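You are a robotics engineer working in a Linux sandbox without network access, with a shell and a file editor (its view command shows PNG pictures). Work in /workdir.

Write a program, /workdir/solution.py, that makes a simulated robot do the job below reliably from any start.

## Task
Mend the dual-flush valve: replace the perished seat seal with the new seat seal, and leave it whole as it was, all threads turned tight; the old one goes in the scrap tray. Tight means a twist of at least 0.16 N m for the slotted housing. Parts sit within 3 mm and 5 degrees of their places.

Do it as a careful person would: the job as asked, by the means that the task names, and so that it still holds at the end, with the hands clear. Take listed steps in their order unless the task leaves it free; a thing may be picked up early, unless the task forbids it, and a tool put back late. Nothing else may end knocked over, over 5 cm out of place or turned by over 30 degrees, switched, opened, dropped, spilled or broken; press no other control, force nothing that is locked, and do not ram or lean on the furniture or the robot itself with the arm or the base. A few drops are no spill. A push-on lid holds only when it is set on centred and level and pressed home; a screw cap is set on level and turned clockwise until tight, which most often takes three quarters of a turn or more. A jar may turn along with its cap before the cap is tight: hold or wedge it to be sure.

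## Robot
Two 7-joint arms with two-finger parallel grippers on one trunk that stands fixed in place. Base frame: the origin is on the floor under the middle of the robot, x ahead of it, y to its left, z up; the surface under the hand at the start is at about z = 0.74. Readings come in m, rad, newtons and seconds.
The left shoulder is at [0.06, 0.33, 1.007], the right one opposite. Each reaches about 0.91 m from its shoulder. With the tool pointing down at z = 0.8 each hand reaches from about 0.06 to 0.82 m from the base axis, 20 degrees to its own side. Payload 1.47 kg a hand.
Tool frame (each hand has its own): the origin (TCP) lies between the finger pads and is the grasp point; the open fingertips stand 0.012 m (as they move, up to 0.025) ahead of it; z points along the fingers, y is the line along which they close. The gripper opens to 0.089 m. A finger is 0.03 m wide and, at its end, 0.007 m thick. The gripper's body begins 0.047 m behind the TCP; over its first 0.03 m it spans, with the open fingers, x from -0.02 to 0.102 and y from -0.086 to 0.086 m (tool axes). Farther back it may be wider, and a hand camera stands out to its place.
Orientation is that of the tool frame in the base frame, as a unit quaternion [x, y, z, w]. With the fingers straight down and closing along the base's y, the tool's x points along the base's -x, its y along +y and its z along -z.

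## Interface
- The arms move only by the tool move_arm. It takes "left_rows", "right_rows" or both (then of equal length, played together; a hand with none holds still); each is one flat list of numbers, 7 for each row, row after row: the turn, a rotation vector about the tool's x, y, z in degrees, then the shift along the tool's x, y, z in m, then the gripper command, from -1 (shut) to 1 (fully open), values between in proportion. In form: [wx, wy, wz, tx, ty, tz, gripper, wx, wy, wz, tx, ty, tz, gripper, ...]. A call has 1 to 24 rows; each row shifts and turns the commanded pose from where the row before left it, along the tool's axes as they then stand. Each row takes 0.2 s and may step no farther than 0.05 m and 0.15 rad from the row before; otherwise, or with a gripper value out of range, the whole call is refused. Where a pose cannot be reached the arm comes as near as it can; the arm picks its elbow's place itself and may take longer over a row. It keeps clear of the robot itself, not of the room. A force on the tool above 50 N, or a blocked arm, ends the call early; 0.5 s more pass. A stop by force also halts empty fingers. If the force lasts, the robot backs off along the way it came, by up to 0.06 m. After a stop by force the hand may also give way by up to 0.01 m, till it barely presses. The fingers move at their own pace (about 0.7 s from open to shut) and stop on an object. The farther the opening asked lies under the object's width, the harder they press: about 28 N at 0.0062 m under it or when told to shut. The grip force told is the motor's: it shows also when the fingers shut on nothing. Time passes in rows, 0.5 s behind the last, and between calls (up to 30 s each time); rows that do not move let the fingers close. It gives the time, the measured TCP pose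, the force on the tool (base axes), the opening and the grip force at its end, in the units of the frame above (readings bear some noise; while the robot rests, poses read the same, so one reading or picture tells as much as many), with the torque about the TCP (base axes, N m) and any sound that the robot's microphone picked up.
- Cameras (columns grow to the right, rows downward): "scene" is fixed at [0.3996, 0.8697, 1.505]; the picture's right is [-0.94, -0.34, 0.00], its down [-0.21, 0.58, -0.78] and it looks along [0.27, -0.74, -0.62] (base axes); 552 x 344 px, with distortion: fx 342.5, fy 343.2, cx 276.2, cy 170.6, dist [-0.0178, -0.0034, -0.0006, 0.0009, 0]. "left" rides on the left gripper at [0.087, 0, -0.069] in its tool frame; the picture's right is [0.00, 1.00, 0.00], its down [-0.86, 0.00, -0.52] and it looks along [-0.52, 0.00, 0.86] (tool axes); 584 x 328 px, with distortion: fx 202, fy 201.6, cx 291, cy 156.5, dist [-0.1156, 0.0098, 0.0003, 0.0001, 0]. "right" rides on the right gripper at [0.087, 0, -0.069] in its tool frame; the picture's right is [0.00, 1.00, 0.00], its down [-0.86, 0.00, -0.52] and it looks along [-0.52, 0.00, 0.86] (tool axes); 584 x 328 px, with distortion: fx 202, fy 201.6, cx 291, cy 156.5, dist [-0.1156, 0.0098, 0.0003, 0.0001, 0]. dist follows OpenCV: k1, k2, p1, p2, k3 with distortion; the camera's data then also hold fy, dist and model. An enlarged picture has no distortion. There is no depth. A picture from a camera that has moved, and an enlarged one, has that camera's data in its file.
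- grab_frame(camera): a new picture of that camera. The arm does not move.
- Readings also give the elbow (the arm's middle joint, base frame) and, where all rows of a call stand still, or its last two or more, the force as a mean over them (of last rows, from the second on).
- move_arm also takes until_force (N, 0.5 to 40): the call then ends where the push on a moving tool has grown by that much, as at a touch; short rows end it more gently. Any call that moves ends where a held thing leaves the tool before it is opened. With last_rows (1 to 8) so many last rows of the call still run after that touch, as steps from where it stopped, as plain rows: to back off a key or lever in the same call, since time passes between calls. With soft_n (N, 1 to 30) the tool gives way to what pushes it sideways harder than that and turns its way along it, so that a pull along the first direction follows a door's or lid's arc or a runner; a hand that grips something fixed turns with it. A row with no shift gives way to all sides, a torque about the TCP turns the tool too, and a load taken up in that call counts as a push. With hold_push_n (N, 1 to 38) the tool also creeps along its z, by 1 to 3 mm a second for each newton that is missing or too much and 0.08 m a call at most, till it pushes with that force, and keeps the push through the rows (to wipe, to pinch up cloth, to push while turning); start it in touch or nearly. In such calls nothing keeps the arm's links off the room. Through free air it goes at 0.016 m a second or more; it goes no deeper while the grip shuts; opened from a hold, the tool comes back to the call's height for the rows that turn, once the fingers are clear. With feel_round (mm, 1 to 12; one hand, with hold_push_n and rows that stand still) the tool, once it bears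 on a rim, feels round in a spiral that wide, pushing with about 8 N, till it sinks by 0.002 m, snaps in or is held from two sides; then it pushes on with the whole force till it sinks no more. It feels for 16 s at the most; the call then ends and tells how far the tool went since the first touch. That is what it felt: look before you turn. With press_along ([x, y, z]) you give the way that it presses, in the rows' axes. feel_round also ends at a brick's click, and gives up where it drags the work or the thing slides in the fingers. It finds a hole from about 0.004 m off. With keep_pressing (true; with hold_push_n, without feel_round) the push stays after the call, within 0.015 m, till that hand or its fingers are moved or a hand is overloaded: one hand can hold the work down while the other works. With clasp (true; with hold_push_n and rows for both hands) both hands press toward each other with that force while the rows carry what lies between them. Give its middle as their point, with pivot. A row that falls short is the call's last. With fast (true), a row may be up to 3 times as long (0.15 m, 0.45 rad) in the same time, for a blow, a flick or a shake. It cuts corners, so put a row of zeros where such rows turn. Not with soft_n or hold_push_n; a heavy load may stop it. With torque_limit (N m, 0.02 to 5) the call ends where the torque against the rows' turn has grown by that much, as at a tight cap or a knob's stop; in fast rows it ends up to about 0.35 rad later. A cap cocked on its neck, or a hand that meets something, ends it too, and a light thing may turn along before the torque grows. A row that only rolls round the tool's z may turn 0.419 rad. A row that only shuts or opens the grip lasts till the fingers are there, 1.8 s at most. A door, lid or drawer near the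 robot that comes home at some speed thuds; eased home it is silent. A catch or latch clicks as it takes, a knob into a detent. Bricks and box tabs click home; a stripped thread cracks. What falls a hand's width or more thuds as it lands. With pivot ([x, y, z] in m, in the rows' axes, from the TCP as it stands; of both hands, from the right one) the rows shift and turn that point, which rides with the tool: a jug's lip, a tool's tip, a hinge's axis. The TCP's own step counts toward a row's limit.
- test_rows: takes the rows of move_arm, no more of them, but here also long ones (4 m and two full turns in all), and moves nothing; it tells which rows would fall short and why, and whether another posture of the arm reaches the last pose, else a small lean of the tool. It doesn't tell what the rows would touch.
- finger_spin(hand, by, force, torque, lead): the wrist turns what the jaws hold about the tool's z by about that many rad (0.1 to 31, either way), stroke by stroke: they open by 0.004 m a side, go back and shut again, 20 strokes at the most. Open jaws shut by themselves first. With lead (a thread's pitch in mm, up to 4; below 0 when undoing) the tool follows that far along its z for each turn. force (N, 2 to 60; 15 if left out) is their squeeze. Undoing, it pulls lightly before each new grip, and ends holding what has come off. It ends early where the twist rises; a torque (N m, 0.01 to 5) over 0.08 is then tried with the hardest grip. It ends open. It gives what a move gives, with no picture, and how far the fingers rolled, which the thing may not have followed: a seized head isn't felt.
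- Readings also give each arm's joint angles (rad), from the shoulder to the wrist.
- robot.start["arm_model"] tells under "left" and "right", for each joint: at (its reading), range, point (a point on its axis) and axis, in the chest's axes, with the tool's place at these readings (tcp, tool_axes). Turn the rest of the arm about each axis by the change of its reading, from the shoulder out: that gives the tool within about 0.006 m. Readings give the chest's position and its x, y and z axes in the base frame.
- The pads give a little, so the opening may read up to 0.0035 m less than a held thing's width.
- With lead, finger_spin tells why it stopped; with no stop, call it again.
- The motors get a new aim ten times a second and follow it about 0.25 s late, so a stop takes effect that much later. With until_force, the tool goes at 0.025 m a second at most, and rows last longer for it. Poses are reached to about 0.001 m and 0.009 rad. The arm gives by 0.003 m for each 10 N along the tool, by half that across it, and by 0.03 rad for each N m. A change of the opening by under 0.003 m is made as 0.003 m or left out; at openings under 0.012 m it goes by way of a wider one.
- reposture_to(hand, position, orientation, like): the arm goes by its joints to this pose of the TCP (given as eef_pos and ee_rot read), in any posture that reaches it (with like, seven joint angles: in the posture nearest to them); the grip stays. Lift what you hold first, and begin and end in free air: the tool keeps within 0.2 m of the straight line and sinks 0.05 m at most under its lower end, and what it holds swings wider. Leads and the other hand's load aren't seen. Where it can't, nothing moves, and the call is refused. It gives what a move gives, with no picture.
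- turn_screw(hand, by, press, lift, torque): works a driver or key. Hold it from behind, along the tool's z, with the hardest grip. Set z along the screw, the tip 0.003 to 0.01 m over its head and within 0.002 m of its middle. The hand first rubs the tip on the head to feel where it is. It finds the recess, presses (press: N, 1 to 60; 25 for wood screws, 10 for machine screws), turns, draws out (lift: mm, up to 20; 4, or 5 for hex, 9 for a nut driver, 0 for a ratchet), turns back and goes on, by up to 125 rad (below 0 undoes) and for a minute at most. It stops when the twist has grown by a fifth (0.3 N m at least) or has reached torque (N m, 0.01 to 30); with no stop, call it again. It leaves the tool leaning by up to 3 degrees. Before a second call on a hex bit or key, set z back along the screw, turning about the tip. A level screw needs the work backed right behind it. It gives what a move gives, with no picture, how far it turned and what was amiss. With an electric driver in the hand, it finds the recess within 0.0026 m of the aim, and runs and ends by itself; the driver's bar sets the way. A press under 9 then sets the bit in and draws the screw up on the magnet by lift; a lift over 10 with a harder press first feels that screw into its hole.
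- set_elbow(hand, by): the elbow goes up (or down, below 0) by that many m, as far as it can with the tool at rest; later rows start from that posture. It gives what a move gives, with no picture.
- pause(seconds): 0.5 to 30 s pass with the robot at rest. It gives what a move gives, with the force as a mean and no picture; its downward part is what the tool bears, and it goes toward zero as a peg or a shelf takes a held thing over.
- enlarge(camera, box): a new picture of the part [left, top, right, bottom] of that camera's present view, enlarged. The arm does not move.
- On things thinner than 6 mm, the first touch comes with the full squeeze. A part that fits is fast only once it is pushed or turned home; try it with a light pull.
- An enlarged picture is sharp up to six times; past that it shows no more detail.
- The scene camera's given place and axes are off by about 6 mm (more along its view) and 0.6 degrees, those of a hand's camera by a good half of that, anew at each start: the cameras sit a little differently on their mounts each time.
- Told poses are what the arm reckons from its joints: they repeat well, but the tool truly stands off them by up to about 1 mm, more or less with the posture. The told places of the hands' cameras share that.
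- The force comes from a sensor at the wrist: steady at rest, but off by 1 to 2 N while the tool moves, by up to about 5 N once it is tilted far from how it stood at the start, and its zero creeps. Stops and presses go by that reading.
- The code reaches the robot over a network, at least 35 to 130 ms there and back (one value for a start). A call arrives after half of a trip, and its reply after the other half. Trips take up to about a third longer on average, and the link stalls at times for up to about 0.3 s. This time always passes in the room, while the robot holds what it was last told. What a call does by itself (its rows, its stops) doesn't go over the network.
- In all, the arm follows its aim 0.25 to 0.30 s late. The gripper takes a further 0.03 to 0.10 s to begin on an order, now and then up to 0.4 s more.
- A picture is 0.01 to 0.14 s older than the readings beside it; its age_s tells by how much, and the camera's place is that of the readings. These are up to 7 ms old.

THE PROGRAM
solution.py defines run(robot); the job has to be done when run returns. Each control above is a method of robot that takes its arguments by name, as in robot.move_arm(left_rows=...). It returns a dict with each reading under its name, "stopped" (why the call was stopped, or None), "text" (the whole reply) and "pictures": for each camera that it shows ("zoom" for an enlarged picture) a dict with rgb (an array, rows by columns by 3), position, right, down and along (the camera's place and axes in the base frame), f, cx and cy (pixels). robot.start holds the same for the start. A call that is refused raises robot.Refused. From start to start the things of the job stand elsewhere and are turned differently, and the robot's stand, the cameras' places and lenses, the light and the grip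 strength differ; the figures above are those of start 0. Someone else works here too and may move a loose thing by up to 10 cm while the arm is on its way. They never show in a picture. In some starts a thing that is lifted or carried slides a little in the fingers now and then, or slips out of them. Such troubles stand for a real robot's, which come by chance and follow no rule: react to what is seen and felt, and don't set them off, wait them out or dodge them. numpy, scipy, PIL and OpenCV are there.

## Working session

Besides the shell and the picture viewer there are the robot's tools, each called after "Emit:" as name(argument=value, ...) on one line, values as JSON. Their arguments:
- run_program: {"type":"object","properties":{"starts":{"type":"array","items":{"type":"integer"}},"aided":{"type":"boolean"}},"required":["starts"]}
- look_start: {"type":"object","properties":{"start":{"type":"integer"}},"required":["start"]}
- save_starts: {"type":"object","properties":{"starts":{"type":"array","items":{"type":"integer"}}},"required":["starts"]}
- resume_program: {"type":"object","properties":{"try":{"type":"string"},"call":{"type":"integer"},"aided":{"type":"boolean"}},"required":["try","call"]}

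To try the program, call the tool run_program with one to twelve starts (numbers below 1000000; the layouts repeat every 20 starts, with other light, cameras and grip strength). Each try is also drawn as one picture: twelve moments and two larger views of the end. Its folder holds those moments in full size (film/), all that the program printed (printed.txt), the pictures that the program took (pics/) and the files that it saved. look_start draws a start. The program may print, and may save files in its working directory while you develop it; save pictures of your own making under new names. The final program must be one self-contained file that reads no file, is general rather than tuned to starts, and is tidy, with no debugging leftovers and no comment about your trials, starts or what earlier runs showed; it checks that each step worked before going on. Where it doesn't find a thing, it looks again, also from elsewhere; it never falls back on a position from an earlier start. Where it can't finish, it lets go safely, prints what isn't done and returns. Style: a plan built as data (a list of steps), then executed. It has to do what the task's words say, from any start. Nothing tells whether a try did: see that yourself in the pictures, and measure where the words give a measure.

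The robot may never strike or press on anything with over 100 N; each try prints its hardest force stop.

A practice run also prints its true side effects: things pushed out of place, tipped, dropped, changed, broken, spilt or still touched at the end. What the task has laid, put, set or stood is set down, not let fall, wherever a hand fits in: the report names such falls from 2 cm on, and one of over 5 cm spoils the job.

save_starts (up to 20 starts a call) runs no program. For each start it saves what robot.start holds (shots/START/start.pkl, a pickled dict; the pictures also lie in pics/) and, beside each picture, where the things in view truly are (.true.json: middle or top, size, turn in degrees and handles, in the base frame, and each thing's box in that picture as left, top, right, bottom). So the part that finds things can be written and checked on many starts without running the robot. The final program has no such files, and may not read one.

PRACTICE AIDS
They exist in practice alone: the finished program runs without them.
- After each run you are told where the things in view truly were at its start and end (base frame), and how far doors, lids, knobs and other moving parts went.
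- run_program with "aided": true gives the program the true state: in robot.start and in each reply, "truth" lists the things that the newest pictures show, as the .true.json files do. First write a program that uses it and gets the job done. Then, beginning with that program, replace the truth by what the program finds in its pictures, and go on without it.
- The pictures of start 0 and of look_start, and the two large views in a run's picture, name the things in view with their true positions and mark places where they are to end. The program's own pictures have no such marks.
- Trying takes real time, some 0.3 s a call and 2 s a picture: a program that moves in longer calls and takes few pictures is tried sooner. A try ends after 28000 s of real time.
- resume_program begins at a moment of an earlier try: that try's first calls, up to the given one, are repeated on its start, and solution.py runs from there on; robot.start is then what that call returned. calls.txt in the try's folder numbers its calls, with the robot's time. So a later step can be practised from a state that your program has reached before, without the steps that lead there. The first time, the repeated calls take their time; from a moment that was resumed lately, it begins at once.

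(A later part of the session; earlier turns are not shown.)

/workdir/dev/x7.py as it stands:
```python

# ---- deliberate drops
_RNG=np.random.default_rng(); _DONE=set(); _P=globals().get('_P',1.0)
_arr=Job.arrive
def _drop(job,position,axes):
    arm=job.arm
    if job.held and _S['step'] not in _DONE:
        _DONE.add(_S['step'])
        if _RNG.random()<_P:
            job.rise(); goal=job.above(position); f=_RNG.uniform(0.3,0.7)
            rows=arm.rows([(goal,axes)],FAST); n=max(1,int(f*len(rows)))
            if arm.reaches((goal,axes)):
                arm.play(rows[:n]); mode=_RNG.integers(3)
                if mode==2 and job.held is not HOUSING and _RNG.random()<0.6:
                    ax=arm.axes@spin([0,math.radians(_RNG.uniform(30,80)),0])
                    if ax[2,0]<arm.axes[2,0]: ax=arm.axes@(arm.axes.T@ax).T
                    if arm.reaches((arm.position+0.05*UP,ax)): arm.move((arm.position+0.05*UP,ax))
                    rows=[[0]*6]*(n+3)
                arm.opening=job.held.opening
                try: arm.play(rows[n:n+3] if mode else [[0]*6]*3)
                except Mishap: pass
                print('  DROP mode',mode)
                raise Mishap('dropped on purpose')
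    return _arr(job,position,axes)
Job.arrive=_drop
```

View /workdir/m1.png

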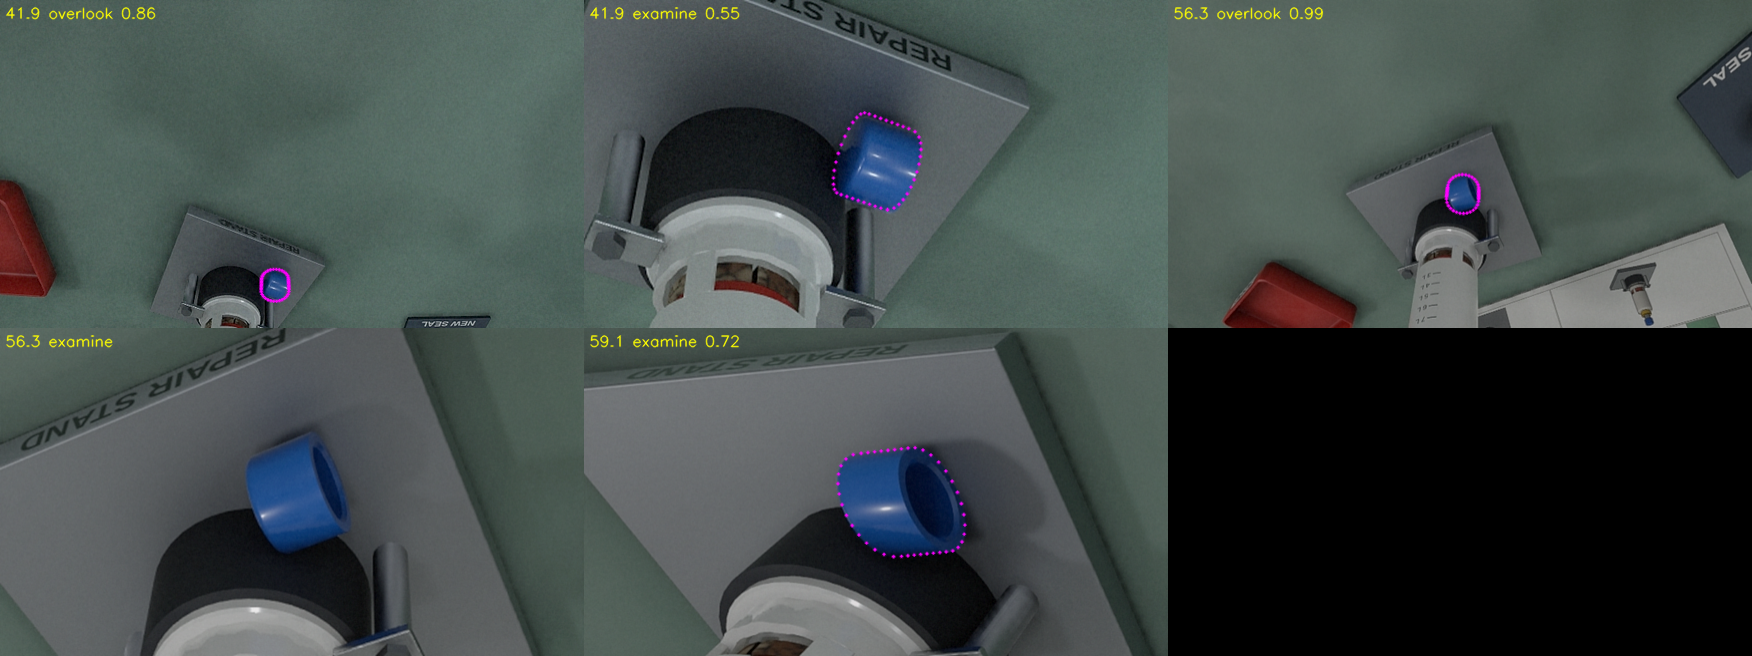

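```bash
cd /workdir; ls dev; cat dev/mk.sh dev/mkd.sh; cat dev/p1.py
```

```text
br.pkl
br.py
br2.py
br3.py
br4.py
br5.py
br6.py
cache.pkl
cache.py
calls.py
collect.py
e1.py
e10.py
e11.py
e2.py
e3.py
e4.py
e5.py
e6.py
e7.py
e8.py
e9.py
ep.py
final_v1.py
fixt.py
fl.py
g1.py
gc.pkl
jo.py
joints.py
lib.py
lm.py
logmont.py
main.py
mk.sh
mkd.sh
mkr.py
mkx.py
mont.py
moved.py
off.py
p1.py
p1_v1.py
p1_v2.py
p1_v3.py
p1_v5.py
p1_v6.py
p2.py
p2_v1.py
p2_v2.py
p2_v3.py
p2_v4.py
p2_v5.py
p2_v6.py
rs.pkl
rs.py
rs2.py
seat.py
sl.py
slides.py
snap.py
snd.py
st.py
sub.py
t1.py
t10.py
t11.py
t12.py
t13.py
t14.py
t15.py
t2.py
t3.py
t4.py
t5.py
t6.py
t7.py
t8.py
t9.py
v1.py
v2.py
v3.py
v4.py
v5.py
v6.py
v7.py
v8.py
vis.py
wrap.py
x1.py
x10.py
x11.py
x2.py
x3.py
x4.py
x5.py
x6.py
x7.py
x8.py
x9.py
xh.py
y1.py
z1.py
cd /workdir; cat dev/p1.py dev/p2.py > dev/main.py; if [ "$1" = final ]; then cp dev/main.py solution.py; else cat dev/main.py dev/wrap.py > solution.py; fi; python3 -m py_compile solution.py && echo ok
cd /workdir; cat dev/p1.py dev/p2.py dev/wrap.py > solution.py; echo "_P=$1" >> solution.py; cat dev/x7.py >> solution.py; python3 -m py_compile solution.py && echo ok
"""Mend a dual-flush valve: strip it, swap its seat seal and build it up again.

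Every loose part is a ring or a cup on the valve's upright tube. The hand carries each one leaning
forward and pinched near the fingers' lowest corner, so that the gripper's body passes the tube
and its camera sees the part side on. Parts are found by colour and then measured by laying their
outlines on the edges of the picture. Only the housing's thread is worked from above.
"""
import functools
import math
from dataclasses import dataclass, field

import cv2
import numpy as np
from scipy.ndimage import gaussian_filter1d
from scipy.spatial.transform import Rotation

# ---------------------------------------------------------------- geometry

UP = np.array([0.0, 0.0, 1.0])
UPSIDE_DOWN = np.diag([-1.0, 1.0, -1.0])


def unit(v):
    return v / np.maximum(np.linalg.norm(v, axis=-1, keepdims=True), 1e-12)


def spin(rotvec):
    return Rotation.from_rotvec(rotvec).as_matrix()


def ramp(x, zero, one):
    return np.clip((x - zero) / (one - zero), 0.0, 1.0)


def apart(a, b):
    """The distance between places, heights left aside."""
    return np.linalg.norm((np.asarray(a) - b)[..., :2], axis=-1)


def at_height(points, z):
    moved = np.array(points, float)
    moved[..., 2] = z
    return moved


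def turned(yaw):
    """A turn about the vertical (degrees), or one for each of several angles."""
    return spin(np.multiply.outer(np.radians(yaw), UP))


def tool_axes(yaw, lean):
    """The fingers point down, leaning forward by lean towards the heading yaw (degrees)."""
    return turned(yaw) @ spin([0, -math.radians(lean), 0]) @ UPSIDE_DOWN


def level_axes(axes):
    """Ahead, sideways and up, for a tool whose fingers close level."""
    side = unit(axes[:, 1] * [1, 1, 0])
    return np.column_stack([np.cross(side, UP), side, UP])


def lattice(*spans):
    """All combinations of the (first, last, step) spans, one to a row."""
    ticks = [np.arange(first, last + step / 2, step) for first, last, step in spans]
    return np.stack(np.meshgrid(*ticks, indexing="ij"), -1).reshape(-1, len(spans))


@dataclass
class Fix:
    """Where a thing is: its origin, its axes, and the share of its edges that a picture bears out."""
    base: np.ndarray
    axes: np.ndarray = field(default_factory=lambda: np.eye(3))
    quality: float = 0.0
    points: int = 0         # on those edges

    @property
    def axis(self):
        return self.axes[:, 2]

    @property
    def tilt(self):
        return math.degrees(math.acos(np.clip(self.axis[2], -1, 1)))

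    @property
    def on_end(self):
        return abs(self.axis[2]) > 0.96


def best_of(fixes, least):
    """The best of the fixes that are better than least; None if there is none."""
    return max((fix for fix in fixes if fix and fix.quality > least), key=lambda fix: fix.quality, default=None)


@dataclass(frozen=True)
class Shape:
    """Coaxial drums (radius, bottom, top, rounding below, rounding above).

    A rounding of None marks an end that runs on into something else and so has no edge.
    Given the radii of the bores at both ends, it shows the edges within its outline too."""
    drums: tuple
    bores: tuple = ()

    @property
    def radius(self):
        return max(drum[0] for drum in self.drums)

    @property
    def height(self):
        return max(drum[2] for drum in self.drums)

    def middle(self, fix):
        return fix.base + self.height / 2 * fix.axis

    def sole(self, axis):
        """How far its lowest point lies under its middle when its axis points this way."""
        across = math.sqrt(max(0.0, 1 - axis[2] ** 2))
        return max(drum[0] * across + (self.height / 2 - level) * axis[2] for drum in self.drums for level in drum[1:3])

    def footing(self, fix):
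        """The point under its middle, at the height of its lowest point."""
        return self.middle(fix) - self.sole(fix.axis) * UP

    def resting(self, footing, axes):
        """Its base when it rests on this footing."""
        return footing + self.sole(axes[:, 2]) * UP - self.height / 2 * axes[:, 2]

    def edges(self, base, axes, eye, count=14):
        """Points on the outline seen from eye, their tangents, their outward sides, which are in sight."""
        axis, base = axes[:, 2], np.asarray(base, float)[..., None, :]
        height = np.sum((eye - base) * axis, -1, keepdims=True)
        across = eye - base - height * axis
        span = np.maximum(np.linalg.norm(across, axis=-1, keepdims=True), 1e-9)
        near, side = across / span, np.cross(axis, across / span)
        steps = ((np.arange(count) + 0.5) / count)[:, None]
        found = []

        def radial(angle):
            return np.cos(angle) * near + np.sin(angle) * side

        def add(points, tangents, outward, swell=0.0):
            normals = unit(np.cross(tangents, points - eye))
            normals *= np.where(np.sum(normals * outward, -1, keepdims=True) < 0, -1, 1)
            found.append((points + swell * normals, tangents + 0 * points, normals))

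        for radius, low, high, soft_low, soft_high in self.drums:
            limb = np.arccos(np.minimum(radius / span, 1.0))
            near_arc, far_arc = (2 * steps - 1) * limb, limb + steps * 2 * (np.pi - limb)
            for level, soft, sign in ((low, soft_low, -1), (high, soft_high, 1)):
                if soft is not None:
                    facing = (height - level) * sign / span
                    out = radial(np.where(facing > 0, far_arc, near_arc))
                    add(base + (radius - soft) * out + (level - sign * soft) * axis,
                        np.cross(axis, out), out + sign * axis, soft)
                    if self.bores and soft < 0.001 and np.all(facing > 0.2):
                        out = radial(near_arc)
                        rim = base + (radius - soft / 2) * out + (level - sign * soft / 2) * axis
                        add(rim, np.cross(axis, out), out)
            if high - low > 0.002:
                levels = np.linspace(low + (soft_low or 0), high - (soft_high or 0),
                                     2 + min(count, int((high - low) * count / 0.04)))
                for out in (radial(limb), radial(-limb)):
                    add(base + radius * out + (levels[1:, None] + levels[:-1, None]) / 2 * axis, axis, out)
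        for bore, level, sign in zip(self.bores, (0.0, self.height), (-1, 1)):
            if bore and np.all((height - level) * sign > 0.2 * span):
                out = radial(np.concatenate([steps, steps + 1]) * np.pi)
                add(base + bore * out + level * axis, np.cross(axis, out), -out)
        points, tangents, normals = (np.concatenate(group, -2) for group in zip(*found))
        return points, tangents, normals, ~self.hides(points + 0.0005 * normals - base, axis, eye - base)

    def hides(self, points, axis, eye):
        """Which of the points one of the drums hides from eye."""
        hidden = np.zeros(points.shape[:-1], bool)
        if len(self.drums) == 1:
            return hidden
        rays = eye - points
        rise, level = rays @ axis + 1e-12, points @ axis
        flat_points, flat_rays = points - level[..., None] * axis, rays - rise[..., None] * axis
        closest = -np.sum(flat_points * flat_rays, -1) / np.sum(flat_rays ** 2, -1)
        for radius, low, high, soft_low, soft_high in self.drums:
            soft = 0.3 * max(soft_low or 0, soft_high or 0)
            ends = (np.array([low + soft, high - soft]) - level[..., None]) / rise[..., None]
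            enter, leave = np.maximum(ends.min(-1), 0), ends.max(-1)
            within = flat_points + np.clip(closest, enter, leave)[..., None] * flat_rays
            hidden |= (leave > enter) & (np.linalg.norm(within, axis=-1) < radius - soft)
        return hidden


@dataclass(frozen=True)
class Squashed:
    """A rubber shape pressed to a share of its width along its y."""
    shape: Shape
    share: float

    def edges(self, base, axes, eye, count=14):
        stretch = axes @ np.diag([self.share ** -0.5, self.share, 1]) @ axes.T
        origin, undo = np.asarray(base)[..., None, :], np.linalg.inv(stretch)
        points, tangents, normals, seen = self.shape.edges(base, axes, origin + (eye - origin) @ undo, count)
        return origin + (points - origin) @ stretch, unit(tangents @ stretch), unit(normals @ undo), seen


class OpenFingers:
    """The straight edges of the wide open fingers as their own camera sees them, in the tool's axes."""
    # Each edge of the finger on the +y side: its two ends and its outward side, in mm.
    LINES = np.array([[[14.5, 52.6, 9.0], [14.5, 52.6, -3.5], [0, 1, 0]],
                      [[14.5, 53.4, -7.0], [14.5, 53.4, -16.0], [0, 1, 0]],
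                      [[14.5, 47.2, 10.7], [14.5, 50.7, 10.7], [0, 0, 1]],
                      [[10.0, 44.75, 10.8], [-10.0, 44.75, 10.8], [0, -1, 0]],
                      [[-14.5, 44.4, 6.0], [-14.5, 44.4, -22.0], [0, -1, 0]]]) / 1000

    def edges(self, base, axes, eye, count=10):
        lines = np.concatenate([self.LINES, self.LINES * [1, -1, 1]]) @ axes.T
        first, last, outward = np.repeat(lines, count, 0).transpose(1, 0, 2)
        steps = np.tile(np.linspace(0, 1, count), len(lines))[:, None]
        points = np.asarray(base)[..., None, :] + first + steps * (last - first)
        normals = unit(np.cross(last - first, points - eye))
        normals *= np.where(np.sum(normals * outward, -1, keepdims=True) < 0, -1, 1)
        return points, unit(last - first) + 0 * points, normals, np.ones(points.shape[:-1], bool)


# ---------------------------------------------------------------- pictures

GAMMA = 2.2
# Each colour: its hue's middle and half width (degrees), its least and most saturation.
COLOURS = {"blue": (217, 20, 0.40, 2.0), "yellow": (48, 14, 0.45, 2.0), "green": (132, 25, 0.34, 2.0),
           "red": (2, 11, 0.42, 2.0), "orange": (16, 9, 0.45, 2.0), "brown": (35, 25, 0.18, 0.72)}


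def hsv(rgb):
    return np.moveaxis(cv2.cvtColor((rgb / 255).astype(np.float32), cv2.COLOR_RGB2HSV), -1, 0)


def sample(image, uv):
    """The image's values at an array of pixel places."""
    flat = uv.reshape(-1, 2).astype(np.float32)
    padded = np.resize(flat, (len(flat) // 1024 + 1, 1024, 2))
    values = cv2.remap(image, padded, None, cv2.INTER_LINEAR, borderMode=cv2.BORDER_REPLICATE)
    return values.reshape(-1, *image.shape[2:])[:len(flat)].reshape(uv.shape[:-1] + image.shape[2:])


class View:
    """A picture, with the place and the axes (right, down, along) of its camera."""

    def __init__(self, picture, eye=None, axes=None):
        self.picture, self.rgb = picture, picture["rgb"].astype(np.float32)
        self.eye = np.array(picture["position"]) if eye is None else eye
        self.axes = np.column_stack([picture[k] for k in ("right", "down", "along")]) if axes is None else axes
        self.focal = np.array([picture["f"], picture.get("fy", picture["f"])])
        self.middle = np.array([picture["cx"], picture["cy"]])
        self.lens = picture.get("dist", np.zeros(5))
        self.size = np.array(self.rgb.shape[1::-1])
        self.grain = max(1.0, picture["f"] / 260)  # pixels to the finest step worth looking at
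        self.smooth = cv2.GaussianBlur(self.rgb, (0, 0), 0.6 * self.grain)
        self.tint = functools.lru_cache(self.tint)

    def project(self, points):
        local = (np.asarray(points) - self.eye) @ self.axes
        x, y = np.moveaxis(local[..., :2] / np.maximum(local[..., 2:], 1e-3), -1, 0)
        k1, k2, p1, p2, k3 = self.lens
        r2 = np.minimum(x * x + y * y, 6.0)
        k = 1 + r2 * (k1 + r2 * (k2 + r2 * k3))
        bent = [x * k + 2 * p1 * x * y + p2 * (r2 + 2 * x * x), y * k + 2 * p2 * x * y + p1 * (r2 + 2 * y * y)]
        return np.stack(bent, -1) * self.focal + self.middle

    def shows(self, uv, margin=2):
        return np.all((uv >= margin) & (uv <= self.size - 1 - margin), axis=-1)

    def tint(self, colour):
        """How well each pixel suits a colour, from 0 to 1."""
        hue, saturation, value = hsv(self.smooth)
        red, green, blue = np.moveaxis(np.log(self.smooth + 3), -1, 0)
        if colour == "brown":       # it is so dull that the colour cast has to be taken out first
            cast = np.clip(np.median((red - blue)[saturation <= max(0.4, saturation.min())]), -0.35, 0.3)
            hue, saturation, value = hsv(self.smooth * np.exp([-cast / 2, 0, cast / 2]))
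        if colour in ("grey", "table"):
            greenness = green - (red + blue) / 2
            bare = (greenness > 0.1) & (saturation < 0.33) & (value > 0.18)
            usual = float(np.median(greenness[bare])) if bare.mean() > 0.05 else 0.16
            likeness = (ramp(greenness, usual - 0.035, usual - 0.085) * ramp(greenness, -0.12, -0.06)
                        if colour == "grey" else ramp(np.abs(greenness - usual), 0.09, 0.06))
            return likeness * ramp(saturation, 0.38, 0.3) * ramp(value, 0.12, 0.2)
        middle, width, least, most = COLOURS[colour]
        return (ramp(np.abs((hue - middle + 180) % 360 - 180), width + 3, width - 3) * ramp(value, 0.02, 0.06)
                * ramp(saturation, least - 0.08, least + 0.08) * ramp(saturation, most + 0.05, most - 0.05))


def match(view, shape, colour, bases, axes=np.eye(3), slack=0.002):
    """The one of the bases at which the shape stands out best, by colour or else by plain contrast."""
    image, scores = view.tint(colour) if colour else view.smooth, []

    def change(points, way):
        return sample(image, view.project(points - slack * way)) - sample(image, view.project(points + slack * way))

    for some in np.array_split(bases, len(bases) // 1500 + 1):
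        points, tangents, normals, seen = shape.edges(some, axes, view.eye, 8)
        step = change(points, normals)
        if not colour:
            step = ramp(np.linalg.norm(step, axis=-1) - np.linalg.norm(change(points, tangents), axis=-1), 4, 30)
        counted = seen & view.shows(view.project(points + slack * normals))
        scores.append(np.sum(step * counted, -1) / np.maximum(counted.sum(-1), 0.7 * seen.sum(-1) + 1e-6))
    scores = np.concatenate(scores)
    close = (scores > scores.max() - 0.03) & (np.linalg.norm(bases - bases[scores.argmax()], axis=1) < 4 * slack)
    return Fix(bases[close].mean(0), axes, float(scores.max()))


def feel_edges(view, points, tangents, reach):
    """For each model point: its pixel, its normal, how far along that the picture's edge lies, its weight."""
    uv = view.project(points)
    along = unit(view.project(points + 1e-4 * tangents) - uv)
    out = along[:, ::-1] * [1, -1]
    steps = np.arange(-int(2 * reach + 8), int(2 * reach + 8) + 1) * 0.5
    grid = steps[None, :, None, None] * out[:, None, None] + np.array([[-1], [0], [1]]) * along[:, None, None]
    profile = sample(view.rgb, uv[:, None, None] + view.grain * grid).mean(2)
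    # An edge is chosen as the eye would see it, but placed in linear light, where blur doesn't shift it.
    strength, sharp = (2 * np.linalg.norm(gaussian_filter1d(values, 1.4, axis=1, order=1), axis=-1)
                       for values in (profile, (profile / 255) ** GAMMA))
    peaks = (strength >= np.roll(strength, 1, 1)) & (strength > np.roll(strength, -1, 1)) & (np.abs(steps) <= reach)
    merit = peaks * np.sqrt(strength) * np.exp(-0.5 * (steps / (0.6 * reach)) ** 2)
    each, best = np.arange(len(uv)), np.clip(merit.argmax(1), 2, len(steps) - 3)
    weight = ramp(strength[each, best], 1.5, 6.0) * (merit.max(1) > 0)
    best += np.argmax([sharp[each, best + k] for k in (-1, 0, 1)], 0) - 1
    before, peak, after = (sharp[each, best + k] for k in (-1, 0, 1))
    fine = np.clip(0.5 * (before - after) / np.minimum(before - 2 * peak + after, -1e-9), -0.7, 0.7)
    return uv, out, steps[best] + 0.5 * fine, weight


def fit(view, shape, guess, shifts, turns=(0, 0, 0), prior=None):
    """Shift and turn a shape until its edges lie on those of the picture.

    shifts (m) and turns (degrees) tell how far it may lie from the prior, along the prior's axes."""
    prior = prior or guess
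    spread = np.maximum(np.r_[shifts, np.radians(turns)], 1e-7)
    frame, base, axes = prior.axes, guess.base, guess.axes
    for reach in (4, 3, 2.5, 2, 1.5, 1.5):
        points, tangents, _, seen = shape.edges(base, axes, view.eye)
        seen &= view.shows(view.project(points), 3 * view.grain)
        if seen.sum() < 10:
            return Fix(base, axes)
        points = points[seen]
        uv, out, miss, weight = feel_edges(view, points, tangents[seen], reach)
        moves = list(frame.T) + [np.cross(turn, points - base) for turn in frame.T]
        slope = np.stack([np.sum((view.project(points + 1e-5 * move) - uv) * out, -1) for move in moves], -1)
        slope *= spread / (1e-5 * view.grain)
        twist = Rotation.from_matrix(axes @ frame.T).as_rotvec()
        off, step = np.r_[(base - prior.base) @ frame, twist @ frame] / spread, np.zeros(6)
        for width in np.array([0.7, 0.45, 0.3, 0.25]) * reach:
            trust = weight / (1 + ((miss - slope @ step) / width) ** 2) ** 2
            step = np.linalg.solve(slope.T @ (slope * trust[:, None]) + np.eye(6), slope.T @ (trust * miss) - off)
        base, axes = base + frame @ (step * spread)[:3], spin(frame @ (step * spread)[3:]) @ axes
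    lengths = np.sort(np.linalg.norm(uv[:, None] - uv, axis=-1), axis=1)[:, 1:3].mean(1)
    quality = np.average(weight * (np.abs(miss - slope @ step) < 0.8), weights=lengths)
    return Fix(base, axes, float(quality), len(points))


def best_fit(view, shape, guess, shifts, turns=(0, 0, 0), prior=None):
    """The best of several fits begun a little apart, since a highlight can draw one astray."""
    nudges = np.array([[0, 0, 0], [0, 0, 0.002], [0, 0, -0.002], [0.003, 0, 0], [-0.003, 0, 0]])
    fits = [fit(view, shape, Fix(guess.base + guess.axes @ nudge, guess.axes), shifts, turns, prior or guess)
            for nudge in nudges]
    return max(fits, key=lambda found: found.quality - 0.03 * (found is not fits[0]))


# ---------------------------------------------------------------- the valve's parts

@dataclass(frozen=True)
class Part:
    name: str
    colour: str
    shape: Shape
    seat: float            # the height of its bottom on the valve, from the tube's top
    width: float           # where it is pinched
    pinch: float           # the height of the fingers' lowest corner over its bottom
    bores: tuple           # the radii of its openings below and on top
    grip: float = 0.0      # the opening asked for to hold it; the fingers shut fully on all but rubber
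    rights: float = 16     # the tilt (degrees) from which it surely falls back on its bottom

    @property
    def opening(self):
        return 2 * self.shape.radius + 0.017

    @property
    def grey(self):
        return self.colour == "grey"

    @property
    def rubber(self):
        return self.grip > 0

    @property
    def one_way(self):
        """Whether its ends differ, so that it can be upside down."""
        return len(self.shape.drums) > 1 or self.bores[0] != self.bores[1]

    @property
    def ends(self):
        """Its axes on either end, as far as they differ."""
        return [np.eye(3), UPSIDE_DOWN] if self.one_way else [np.eye(3)]

    def tilted(self, tilts, step):
        """Its axes at these tilts, pointing every way, as far as they differ (degrees)."""
        return [turned(yaw) @ spin([0, math.radians(tilt), 0]) for tilt in tilts for yaw in range(0, 360, step)
                if self.one_way or (tilt, yaw) < (90, 180)]

    @property
    def bored(self):
        return Shape(self.shape.drums, self.bores)

    def flipped(self, fix):
        """The pose with its ends changed over."""
        return Fix(fix.base + self.shape.height * fix.axis, fix.axes @ UPSIDE_DOWN, fix.quality)

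    def leans(self, fix):
        """Whether it is tipped off its end or its side by enough to matter."""
        return abs((fix.tilt + 45) % 90 - 45) > min(10, 0.4 / self.shape.height)


def drum(radius, height, rounding=0.0005):
    return Shape(((radius, 0.0, height, 0.0005, rounding),))


CAP = Part("top cap", "blue", drum(0.0155, 0.022, 0.003), -0.016, 0.031, 0.002, (0.0117, 0.0))
COLLAR = Part("stop collar", "yellow", drum(0.019, 0.018), -0.054, 0.038, 0.0015, (0.012, 0.012))
HOUSING = Part("slotted housing", "grey", Shape(((0.029, 0.034, 0.12, None, 0.0055), (0.0296, 0.0, 0.018, 0.0, None))),
               -0.169, 0.058, 0.078, (0.026, 0.0125))
RING = Part("ballast ring", "grey", drum(0.018, 0.012), -0.094, 0.036, 0.0015, (0.0125, 0.0125))
FLOAT = Part("half-flush float", "green", drum(0.0225, 0.04), -0.134, 0.045, 0.008, (0.012, 0.012))
DISC = Part("lift disc", "red", Shape(((0.023, 0.0, 0.006, 0.0005, 0.0005), (0.016, 0.006, 0.016, None, 0.0005))),
            -0.150, 0.032, 0.0075, (0.012, 0.012), rights=71)
OLD_SEAL = Part("perished seat seal", "brown", drum(0.024, 0.008), -0.158, 0.048, -0.006, (0.015, 0.015), 0.027)
NEW_SEAL = Part("new seat seal", "orange", drum(0.024, 0.008), -0.158, 0.048, -0.006, (0.015, 0.015), 0.034)

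TUBE = Shape(((0.011, -0.03, 0.0, None, 0.0005),))
TUBE_MOUTH = Shape(TUBE.drums, (0.0, 0.009))
VALVE_HEAD = Shape(((0.0155, -0.016, 0.006, 0.0005, 0.003), (0.011, -0.036, -0.016, None, None),
                    (0.019, -0.054, -0.036, 0.0005, 0.0005)))
RING_FACE = Shape(((0.018, 0.0115, 0.012, 0.0, 0.0),), (0.0, 0.0125))   # its sides only mirror their surroundings
TRAY = drum(0.07, 0.035, 0.003)

TABLE = 0.74
TUBE_HEIGHT = 0.239     # of its top over the table
PLATE = 0.018           # of the stand's plate
BOARD = 0.006           # of the board that the new seal comes on
PEDESTAL = 0.016        # of the new seal's bottom
THREAD_PITCH = 0.0025
THREAD_TURN = 735       # degrees from tight to free
STROKE = 245            # degrees that the wrist turns the housing in one grip
TIGHT = 0.25            # N m


# ---------------------------------------------------------------- making out a lying part

def guess_at(view, part, footings, axes, slack):
    """The one of the footings on which a part with these axes stands out best."""
    shape, bases = part.shape, part.shape.resting(footings, axes)
    if len(bases) > 2000:
        radius, _, top = shape.drums[0][:3]
        probes = [axes @ [0, radius - 0.004, top - 0.002], shape.height / 2 * axes[:, 2] + (radius - 0.003) * UP]
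        spots = view.project(bases[:, None] + probes)
        liking = np.max(sample(view.tint(part.colour), spots) * view.shows(spots), -1)
        bases = bases[np.argsort(-liking)[:int(np.clip(np.sum(liking > 0.3), 1, 16000))]]
    if part is RING and abs(axes[2, 2]) > 0.8:
        return match(view, RING_FACE, None, bases, axes, 0.002)
    if part is RING and np.linalg.norm(view.eye - bases[0]) < 0.2:      # a low view shows the table in its face
        return match(view, part.bored, None, bases, axes, 0.002)
    return match(view, shape, part.colour, bases, axes, slack + 0.03 * shape.height * (abs(axes[2, 2]) < 0.99))


def guesses(view, part, footings, poses, slack):
    """A guess for each of the poses, the best first."""
    return sorted((guess_at(view, part, footings, axes, slack) for axes in poses), key=lambda fix: -fix.quality)


def best_pose(view, shape, resting, tipping, last):
    """The pose that the picture's edges bear out best, from guesses that may only turn and others that may tip too.

    One that points the same way as the last known pose has the benefit of the doubt."""
    def merit(fix):
        return fix.points * (fix.quality - 0.42) * (1.5 if fix.axis @ last.axis > 0.8 else 1.0)

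    def best(starts, tips):
        fits = [best_fit(view, shape, guess, 0.006 - 0.003 * np.abs(guess.axes[2]),
                         [10, 10, 0] if tips else 8 * np.abs(guess.axes[2]))
                for guess in starts if guess.quality > 0.35]
        return max(fits, key=merit, default=Fix(np.zeros(3)))

    rests = best(resting, False)
    leans = best(tipping, True) if rests.quality < 0.72 else rests
    return leans if not resting or leans.quality > max(rests.quality + 0.1, 0.78) else rests


def make_out(view, part, footings, last):
    """How a part lies on one of the footings; None if the view doesn't show it there."""
    ends = guesses(view, part, footings, part.ends, 0.002)
    sides = guesses(view, part, footings, part.tilted([90], 10), 0.002)
    sides = [guess for guess in sides if guess.quality > sides[0].quality - 0.1]
    aslant = guesses(view, part, footings, part.tilted([20, 40, 60, 120, 140, 160], 30), 0.002)[:4]
    found = best_pose(view, part.bored, ends + sides, aslant + sides[:2], last)
    return found if found.quality > 0.6 else None
```

```bash
cd /workdir; sed -n 1,420p dev/p2.py
```

```text
# ---------------------------------------------------------------- pinching

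FULL_GAP = 0.0888
PAD = 0.015             # half a finger's width
WRIST = 0.247           # how far it lies behind the TCP
LEAN = 42               # degrees: the gripper's body clears the tube, and its camera the table
LEAN_RANGE = (-68, 45)  # between these the hand can bring its fingertips down on the table
LEANS = (LEAN, -48, 32, 22, -30, 0)
SWING = 16              # degrees by which a hand heads outward, away from its wrist's stop
SWINGS = np.array([SWING, 8, 26, 36, 46, 58, 72, *range(90, 346, 15)])


def fingertips(gap):
    """How far the fingertips stand ahead of the TCP at this opening."""
    return float(np.interp(gap, [0.022, 0.036, 0.046, 0.058, 0.07, FULL_GAP],
                           [0.025, 0.0246, 0.0236, 0.0217, 0.019, 0.0123]))


def lowest_corner(axes, gap):
    """The height of the fingers' lowest corner over the TCP."""
    return axes[2, 2] * fingertips(gap) - abs(axes[2, 0]) * PAD


def hand_balls(gap):
    """Balls (x, y, z, radius) in the tool's axes that cover the fingers, the gripper's body and its camera."""
    tip, y = fingertips(gap), gap / 2
    half = np.array([[-0.01, y + 0.004, tip - 0.005, 0.006], [0.01, y + 0.004, tip - 0.005, 0.006],
                     [-0.009, y + 0.007, tip - 0.025, 0.008], [0.009, y + 0.007, tip - 0.025, 0.008],
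                     [0.0, y + 0.012, -0.03, 0.016], [0.0, 0.055, -0.07, 0.026],
                     [0.087, 0.015, -0.076, 0.016], [0.087, 0.04, -0.076, 0.016],
                     [0.045, 0.015, -0.09, 0.02], [0.0, 0.015, -0.1, 0.036], [-0.037, 0.0, -0.095, 0.02],
                     [0.0, 0.0, -0.17, 0.048]])
    return np.concatenate([half, half * [1, -1, 1, 1]])


def pinch_place(part, fix, axes, floor=0.0):
    """Where the TCP is when it pinches a part, the fingertips staying over the floor.

    A standing part is taken with the fingers' lowest corner. Any other is taken with the middle of the
    fingertips, short enough of its far end for the hand to stand it on that end."""
    height, tip, corner = part.shape.height, fingertips(part.width), lowest_corner(axes, part.width)
    if fix.tilt < (35 if part.rubber else 20):
        edge = np.clip(-axes[2, 0] / math.sin(math.radians(LEAN)), -1, 1) * PAD
        position = at_height(fix.base - axes @ [edge, 0, tip], fix.base[2] + part.pinch - corner)
    else:
        aslant, crosswise, along = fix.axis @ axes
        depth = min(part.pinch + 0.006 * abs(along) + PAD * abs(aslant), height + 0.002)
        level = height / 2 if abs(crosswise) > 0.7 else height - depth if along > 0.3 else depth
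        position = fix.base + level * fix.axis - (tip - 0.006) * axes[:, 2]
    return at_height(position, max(position[2], floor + 0.001 - corner))


def standoff(part, fix, axes):
    """From where the hand pinches a part to where its camera sees the part whole."""
    sole = part.shape.sole(fix.axis)
    if sole > 0.035 and abs(axes[2, 0]) > 0.1:
        return 0.01 * UP - 0.055 * unit(axes[:, 2] * [1, 1, 0])
    return (0.035 + sole / 2) * UP


def landing(part, axis):
    """The lean with which to set down a part whose axis points this way in the tool, and the part's tilt then.

    It is stood upright where the hand can lean that far, and else laid on its side."""
    if abs(axis[1]) > 0.7:
        return 20.0, 90.0
    upright = math.degrees(math.atan2(-axis[0], -axis[2]))
    lean = np.clip(upright, *LEAN_RANGE)
    if abs(upright - lean) <= part.rights:
        return lean, abs(upright - lean)
    sideways = upright - math.copysign(90, upright)
    lean = np.clip(sideways, *LEAN_RANGE)
    return lean, 90 + abs(sideways - lean)


@dataclass(frozen=True)
class Block:
    """Something to keep clear of: an upright square with this half side, grown all round by the radius."""
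    place: Fix
    radius: float
    top: float
    half: float = 0.0
    hollow: bool = False

    def beside(self, points):
        """How far the points lie from it, heights left aside."""
        over = np.abs((points - self.place.base) @ self.place.axes[:, :2]) - self.half
        distance = np.linalg.norm(np.maximum(over, 0), axis=-1) + np.minimum(over.max(-1), 0)
        return (np.abs(distance) if self.hollow else distance) - self.radius


def clearance(balls, blocks):
    """The least distance between any of the balls (x, y, z, radius) and any of the blocks."""
    gaps = [np.maximum(block.beside(balls[..., :3]), balls[..., 2] - block.top) - balls[..., 3] for block in blocks]
    return np.min(gaps, axis=(0, -1))


# ---------------------------------------------------------------- the arms

SWIFT, FAST, BRISK, SLOW = 0.0499, 0.04, 0.005, 0.0025      # m a row
REACH = 0.82            # from the shoulder, for the hand leaning forward
EASY_POSTURE = [1.2, -0.5, -0.45, 1.7, -0.25, 1.9, -2.4]
IN_REACH, OTHER_POSTURE = "every row is in reach", "another posture"


class Mishap(Exception):
    """Something went wrong that another try may put right."""


class Arm:
    """One arm with its gripper and camera. Moves are reckoned from where it last reported to be."""

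    def __init__(self, robot, side):
        self.robot, self.side, self.reading = robot, side, robot.start
        self.outward = 1 if side == "left" else -1
        chest_axes = np.array(robot.start["chest axes"])
        self.shoulder = robot.start["chest position"] + robot.start["arm_model"][side]["point"][0] @ chest_axes
        self.opening = FULL_GAP
        self.frame = robot.start["pictures"][side]
        told = View(self.frame)
        self.mount = self.axes.T @ (told.eye - self.position), self.axes.T @ told.axes

    def read(self, name):
        return np.array(self.reading[f"{self.side}_{name}"])

    @property
    def position(self):
        return self.read("eef_pos")

    @property
    def axes(self):
        return Rotation.from_quat(self.read("ee_rot")).as_matrix()

    @property
    def ahead(self):
        return level_axes(self.axes)[:, 0]

    @property
    def gap(self):
        return float(self.read("finger_gap"))

    @property
    def pressing(self):
        return self.read("gripper_force") > 0.45

    @property
    def twisted(self):
        """Whether the upper arm, the wrist or the hand is turned over from the easy posture."""
        _, _, upper_roll, _, wrist_roll, wrist_bend, hand_roll = self.read("joint angles")
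        return max(upper_roll, wrist_roll, hand_roll) > 1 or wrist_roll < -1 and wrist_bend < 0.1

    def straightened(self):
        """The pose with the hand in line with the forearm, in which the wrist can turn over on the spot."""
        wrist = self.position - WRIST * self.axes[:, 2]
        forearm = unit(wrist - self.read("elbow"))
        bend = math.acos(np.clip(self.axes[:, 2] @ forearm, -1, 1)) * unit(np.cross(self.axes[:, 2], forearm))
        return wrist + WRIST * forearm, spin(bend) @ self.axes

    def towards(self, points):
        return unit((points - self.shoulder) * [1, 1, 0])

    def facing(self, points, lean, swing=SWING):
        x, y, _ = self.towards(points).T
        return tool_axes(np.degrees(np.arctan2(y, x)) + self.outward * swing, lean)

    def strain(self, *points):
        """How hard the worst of these places is to work at, as a distance from the shoulder."""
        distances = apart(points, self.shoulder)
        return max(*distances, *(1.17 - distances))

    def effort(self, positions, axes):
        """A cost for poses: off the easy heading, at a stretch, or so flat ahead that the wrist nears the table."""
        out, side, fingers = self.towards(positions), axes[..., 1], axes[..., 2]
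        swing = self.outward * np.degrees(np.arctan2(-np.sum(side * out, -1), np.cross(out, side)[..., 2]))
        stretch = np.linalg.norm(positions - WRIST * fingers - self.shoulder, axis=-1)
        flatness = np.abs(np.sum(fingers * out, -1)) * ramp(fingers[..., 2], -0.6, -0.3)
        heading = 0.0001 * np.abs(swing - SWING) + 0.005 * (swing < 5)
        return np.where(stretch < 0.71, heading + 0.3 * np.maximum(stretch - 0.63, 0) + 0.06 * flatness, np.inf)

    def balls(self, gap, positions, axes):
        """Balls (x, y, z, radius) that cover the hand, the wrist and the forearm in these poses."""
        hand, positions = hand_balls(gap), positions[..., None, :]
        wrist = positions - WRIST * axes[..., None, :, 2]
        forearm = wrist + 0.12 * unit(self.shoulder + 0.3 * UP - wrist)
        middles = np.concatenate([positions + hand[:, :3] @ np.swapaxes(axes, -1, -2), wrist, forearm], -2)
        return np.insert(middles, 3, np.append(hand[:, 3], [0.075, 0.06]), -1)

    def rows(self, stops, pace, turn_pace=0.13):
        rows, position, axes = [], self.position, self.axes
        for goal, goal_axes in stops:
            turn = Rotation.from_matrix(axes.T @ goal_axes).as_rotvec()
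            count = max(1, math.ceil(max(np.linalg.norm(goal - position) / pace, np.linalg.norm(turn) / turn_pace)))
            for _ in range(count):
                rows.append([*np.degrees(turn / count), *((goal - position) @ axes / count)])
                axes = axes @ spin(turn / count)
            position = goal
        return rows

    def packed(self, rows):
        grip = min(1.0, 2 * self.opening / FULL_GAP - 1)
        return {f"{self.side}_rows": [float(number) for row in rows for number in (*row, grip)]}

    def verdict(self, *stops):
        return self.robot.test_rows(**self.packed(self.rows(stops, 1.0, 1.5)))["text"]

    def reaches(self, *stops):
        return IN_REACH in self.verdict(*stops)

    def play(self, rows, **limit):
        """Run the rows; True if a limit ended them, or a report of a loss while the fingers still press on rubber."""
        for first in range(0, len(rows), 24):
            self.reading = self.robot.move_arm(**self.packed(rows[first:first + 24]), **limit)
            why = self.reading["stopped"]
            if why and limit and ("as was asked" in why or "torque" in why):
                return True
            if why and "left the tool" in why and self.opening and self.pressing:
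                return True
            if why or "out of reach" in self.reading["text"]:
                raise Mishap(why or "a pose was out of reach")
        return False

    def move(self, *stops, pace=FAST):
        if self.play(self.rows(stops, pace)):
            self.play(self.rows(stops[-1:], pace))

    def shift(self, step, pace=FAST):
        self.move((self.position + step, self.axes), pace=pace)

    def feel(self, step, force, pace=BRISK):
        """Shift until done or until something pushes back with this force; True if something did."""
        return self.play(self.rows([(self.position + step, self.axes)], pace), until_force=force)

    def creep(self, goal, force=6, pace=BRISK):
        """Go to a place close to things, along a way that should be free."""
        for _ in range(2):
            if not self.feel(goal - self.position, force, pace):
                return
        raise Mishap("something is in the hand's way")

    def roll(self, degrees, pace=20, lead=0.0, **limit):
        """Turn about the tool's z, advancing by lead for each turn; True if the limit ended it."""
        count = max(1, math.ceil(abs(degrees) / pace))
        return self.play([[0, 0, degrees / count, 0, 0, lead * degrees / count / 360]] * count, **limit)

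    def wait(self, seconds):
        self.reading = self.robot.pause(seconds=seconds)

    def set_opening(self, opening):
        self.opening = opening
        for _ in range(3):
            self.reading = self.robot.move_arm(**self.packed([[0.0] * 6]))
            if "left the tool" not in (self.reading["stopped"] or ""):
                break

    def reposture(self, position, axes):
        """Go to a pose by the joints, in the easiest posture; False if there is no way there."""
        try:
            self.reading = self.robot.reposture_to(hand=self.side, position=position.tolist(), like=EASY_POSTURE,
                                                   orientation=Rotation.from_matrix(axes).as_quat().tolist())
        except self.robot.Refused:
            return False
        return True

    def view(self, picture):
        eye, axes = self.mount
        return View(picture, self.position + self.axes @ eye, self.axes @ axes)

    def look(self, at=None, radius=None):
        """A whole picture, or an enlarged one of a ball of this radius round a point."""
        if at is not None:
            whole = self.view(self.frame)
            half = whole.size / whole.size[1] * whole.focal[0] * radius / max((at - whole.eye) @ whole.axes[:, 2], 0.05)
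            if half[1] < 0.45 * whole.size[1]:
                half = np.maximum(half, whole.size / 12)
                middle = np.clip(whole.project(at), half, whole.size - half)
                box = [int(round(edge)) for edge in (*(middle - half), *(middle + half))]
                return self.view(self.robot.enlarge(camera=self.side, box=box)["pictures"]["zoom"])
        return self.view(self.robot.grab_frame(camera=self.side)["pictures"][self.side])

    def calibrate(self):
        """Learn how the camera truly sits from where it sees its own open fingers; True if it did."""
        self.set_opening(FULL_GAP)
        eye, axes = self.mount
        picture = self.look(self.position + self.axes @ [0, 0, -0.003], 0.04).picture
        view, fingers = View(picture, eye, axes), OpenFingers()
        shifts = lattice((-0.0105, 0.0105, 0.0015), (-0.0105, 0.0105, 0.0015), (-0.015, 0.015, 0.0025)) @ axes.T
        guess = match(view, fingers, None, shifts, slack=0.001)
        found = fit(view, fingers, guess, [0.005] * 3, [0.35] * 3, Fix(np.zeros(3)))
        if found.quality > 0.7:
            self.mount = found.axes.T @ (eye - found.base), found.axes.T @ axes
        return found.quality > 0.7


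# ---------------------------------------------------------------- the job

class Job:
    """What is known about the bench, and the actions that the plan is made of."""

    def __init__(self, robot):
        self.robot = robot
        self.arms = [Arm(robot, side) for side in ("left", "right")]
        self.arm = self.main = self.arms[0]
        self.calibrated = set()
        self.table = TABLE
        self.tube = self.plate = self.tray = self.board = None
        self.first_views = [View(robot.start["pictures"][camera]) for camera in ("left", "right", "scene")]
        self.on_tube = {part: part.seat for part in (CAP, COLLAR, HOUSING, RING, FLOAT, DISC, OLD_SEAL)}
        self.lying = {}         # parts off the valve: where each was last seen
        self.held = self.hold = self.held_width = None  # the part in the hand, its pose in the tool, its width there
        self.spent = []         # the tool's axes in approaches that came to nothing
        self.balked = None      # the arm that last failed to get at a place
        self.misses = []        # places where a close look didn't show the part sought
        self.wound = 0.0        # degrees by which the wrist is rolled over the housing
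        self.screwed = THREAD_TURN      # degrees by which the housing is screwed on

    # -------- getting about

    def safe_height(self):
        """The TCP's height at which the hand and what it holds pass over everything."""
        return self.table + TUBE_HEIGHT + 0.066 + (max(self.held.pinch, 0.0) if self.held else 0.0)

    def rise(self):
        if self.arm.position[2] < self.safe_height() - 0.005:
            self.arm.move((at_height(self.arm.position, self.safe_height()), self.arm.axes), pace=SWIFT)

    def above(self, positions):
        return at_height(positions, np.maximum(positions[..., 2], self.safe_height()))

    def arrive(self, position, axes):
        """Go over everything to above a pose, in a posture that can go down to it; False if there is none."""
        arm, stops = self.arm, [(self.above(position), axes), (position, axes)]
        self.rise()
        verdict = arm.verdict(*stops)
        if OTHER_POSTURE in verdict or IN_REACH in verdict and arm.twisted and not self.held:
            self.untwist(position, axes)
            verdict = arm.verdict(*stops)
        if IN_REACH in verdict:
            arm.move(stops[0])
        return IN_REACH in verdict

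    def travel(self, position, axes):
        if not self.arrive(position, axes):
            raise Mishap("the place is out of reach")

    def untwist(self, position, axes):
        """Go by the joints to well above a place, or short of it if it is far, in the arm's easiest posture."""
        arm = self.arm

        def aloft(position, axes):
            wrist = position - WRIST * axes[:, 2]
            back = max(apart(wrist, arm.shoulder) - 0.48, 0) * arm.towards(wrist)
            return at_height(position - back, max(position[2], self.safe_height() + 0.06)), axes

        def by_way_of(*pose):
            if arm.reaches(aloft(*pose)):
                arm.move(aloft(*pose))
            return arm.reposture(*aloft(position, axes))

        self.rise()
        if not (by_way_of(arm.position, arm.axes) or by_way_of(*arm.straightened())):
            self.rest(arm)
            arm.reposture(*aloft(position, axes))
        if self.held and not self.holding():
            raise Mishap(f"the {self.held.name} has left the fingers")

    def descend(self, position):
        """Go above a place and straight down to it, gently from the height of the tallest loose part on."""
        arm, gentle = self.arm, position[2] + np.clip(self.table + 0.17 - position[2], 0.02, 0.13)
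        gentle = max(gentle, self.safe_height() - 0.13) if self.held else gentle
        if arm.position[2] > gentle:
            arm.move((at_height(position, arm.position[2]), arm.axes), (at_height(position, gentle), arm.axes))
        arm.creep(position, 8)

    def rest(self, arm):
        """Put an arm away at its own side, untwisting it if that can be done."""
        position = at_height(arm.shoulder + [0.3, 0.1 * arm.outward, 0], self.table + 0.43)
        poses = [(position, arm.facing(position, lean, 25)) for lean in (0, LEAN)]
        if arm.position[2] < position[2] - 0.08:
            arm.move((at_height(arm.position, max(arm.position[2], self.safe_height())), arm.axes))
        if (arm.twisted or not arm.reaches(poses[0])) and arm.reposture(*poses[0]):
            return
        for pose in poses:
            if arm.reaches(pose):
                arm.move(pose)
                return
        raise Mishap(f"the {arm.side} arm finds no way to its side")

    def use(self, arm):
        """Work with this arm from now on."""
        if arm is not self.arm:
            self.rest(self.arm)
            self.arm = arm
        for step in ([0, 0, 0], [-0.04, 0.05, 0], [0.08, 0.0, 0.0]):
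            if arm not in self.calibrated:
                arm.shift(np.array(step) * [1, -arm.outward, 1])
                if arm.calibrate():
                    self.calibrated.add(arm)
        if arm not in self.calibrated:
            raise Mishap("the camera can't make out its own fingers")

    def use_best_for(self, *points):
        """Take the main arm if it reaches these places well, else the better one for all, else for the first."""
        def strain(arm, count=None):
            return arm.strain(*points[:count]) + 0.2 * (arm is self.balked)

        best = self.main if strain(self.main) < 0.78 else min(self.arms, key=strain)
        self.use(best if strain(best) < REACH else min(self.arms, key=lambda arm: strain(arm, 1)))

    def hover(self, point):
        """Go to where the camera looks down on a point from the safe height; False if the arm can't."""
        arm = self.arm
        out, distance = arm.towards(point), apart(point, arm.shoulder)
        position = self.above(arm.shoulder * [1, 1, 0] + out * np.clip(distance - 0.1, 0.38, 0.62))
        slope = math.degrees(math.atan2(position[2] + 0.04 - point[2], (point - position) @ out + 0.1))
        return self.arrive(position, arm.facing(point, np.clip(76 - slope, 0, LEAN), 10))

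    def overlook(self, point, radius=None):
        self.hover(point)
        return self.arm.look(point if radius else None, radius)
```

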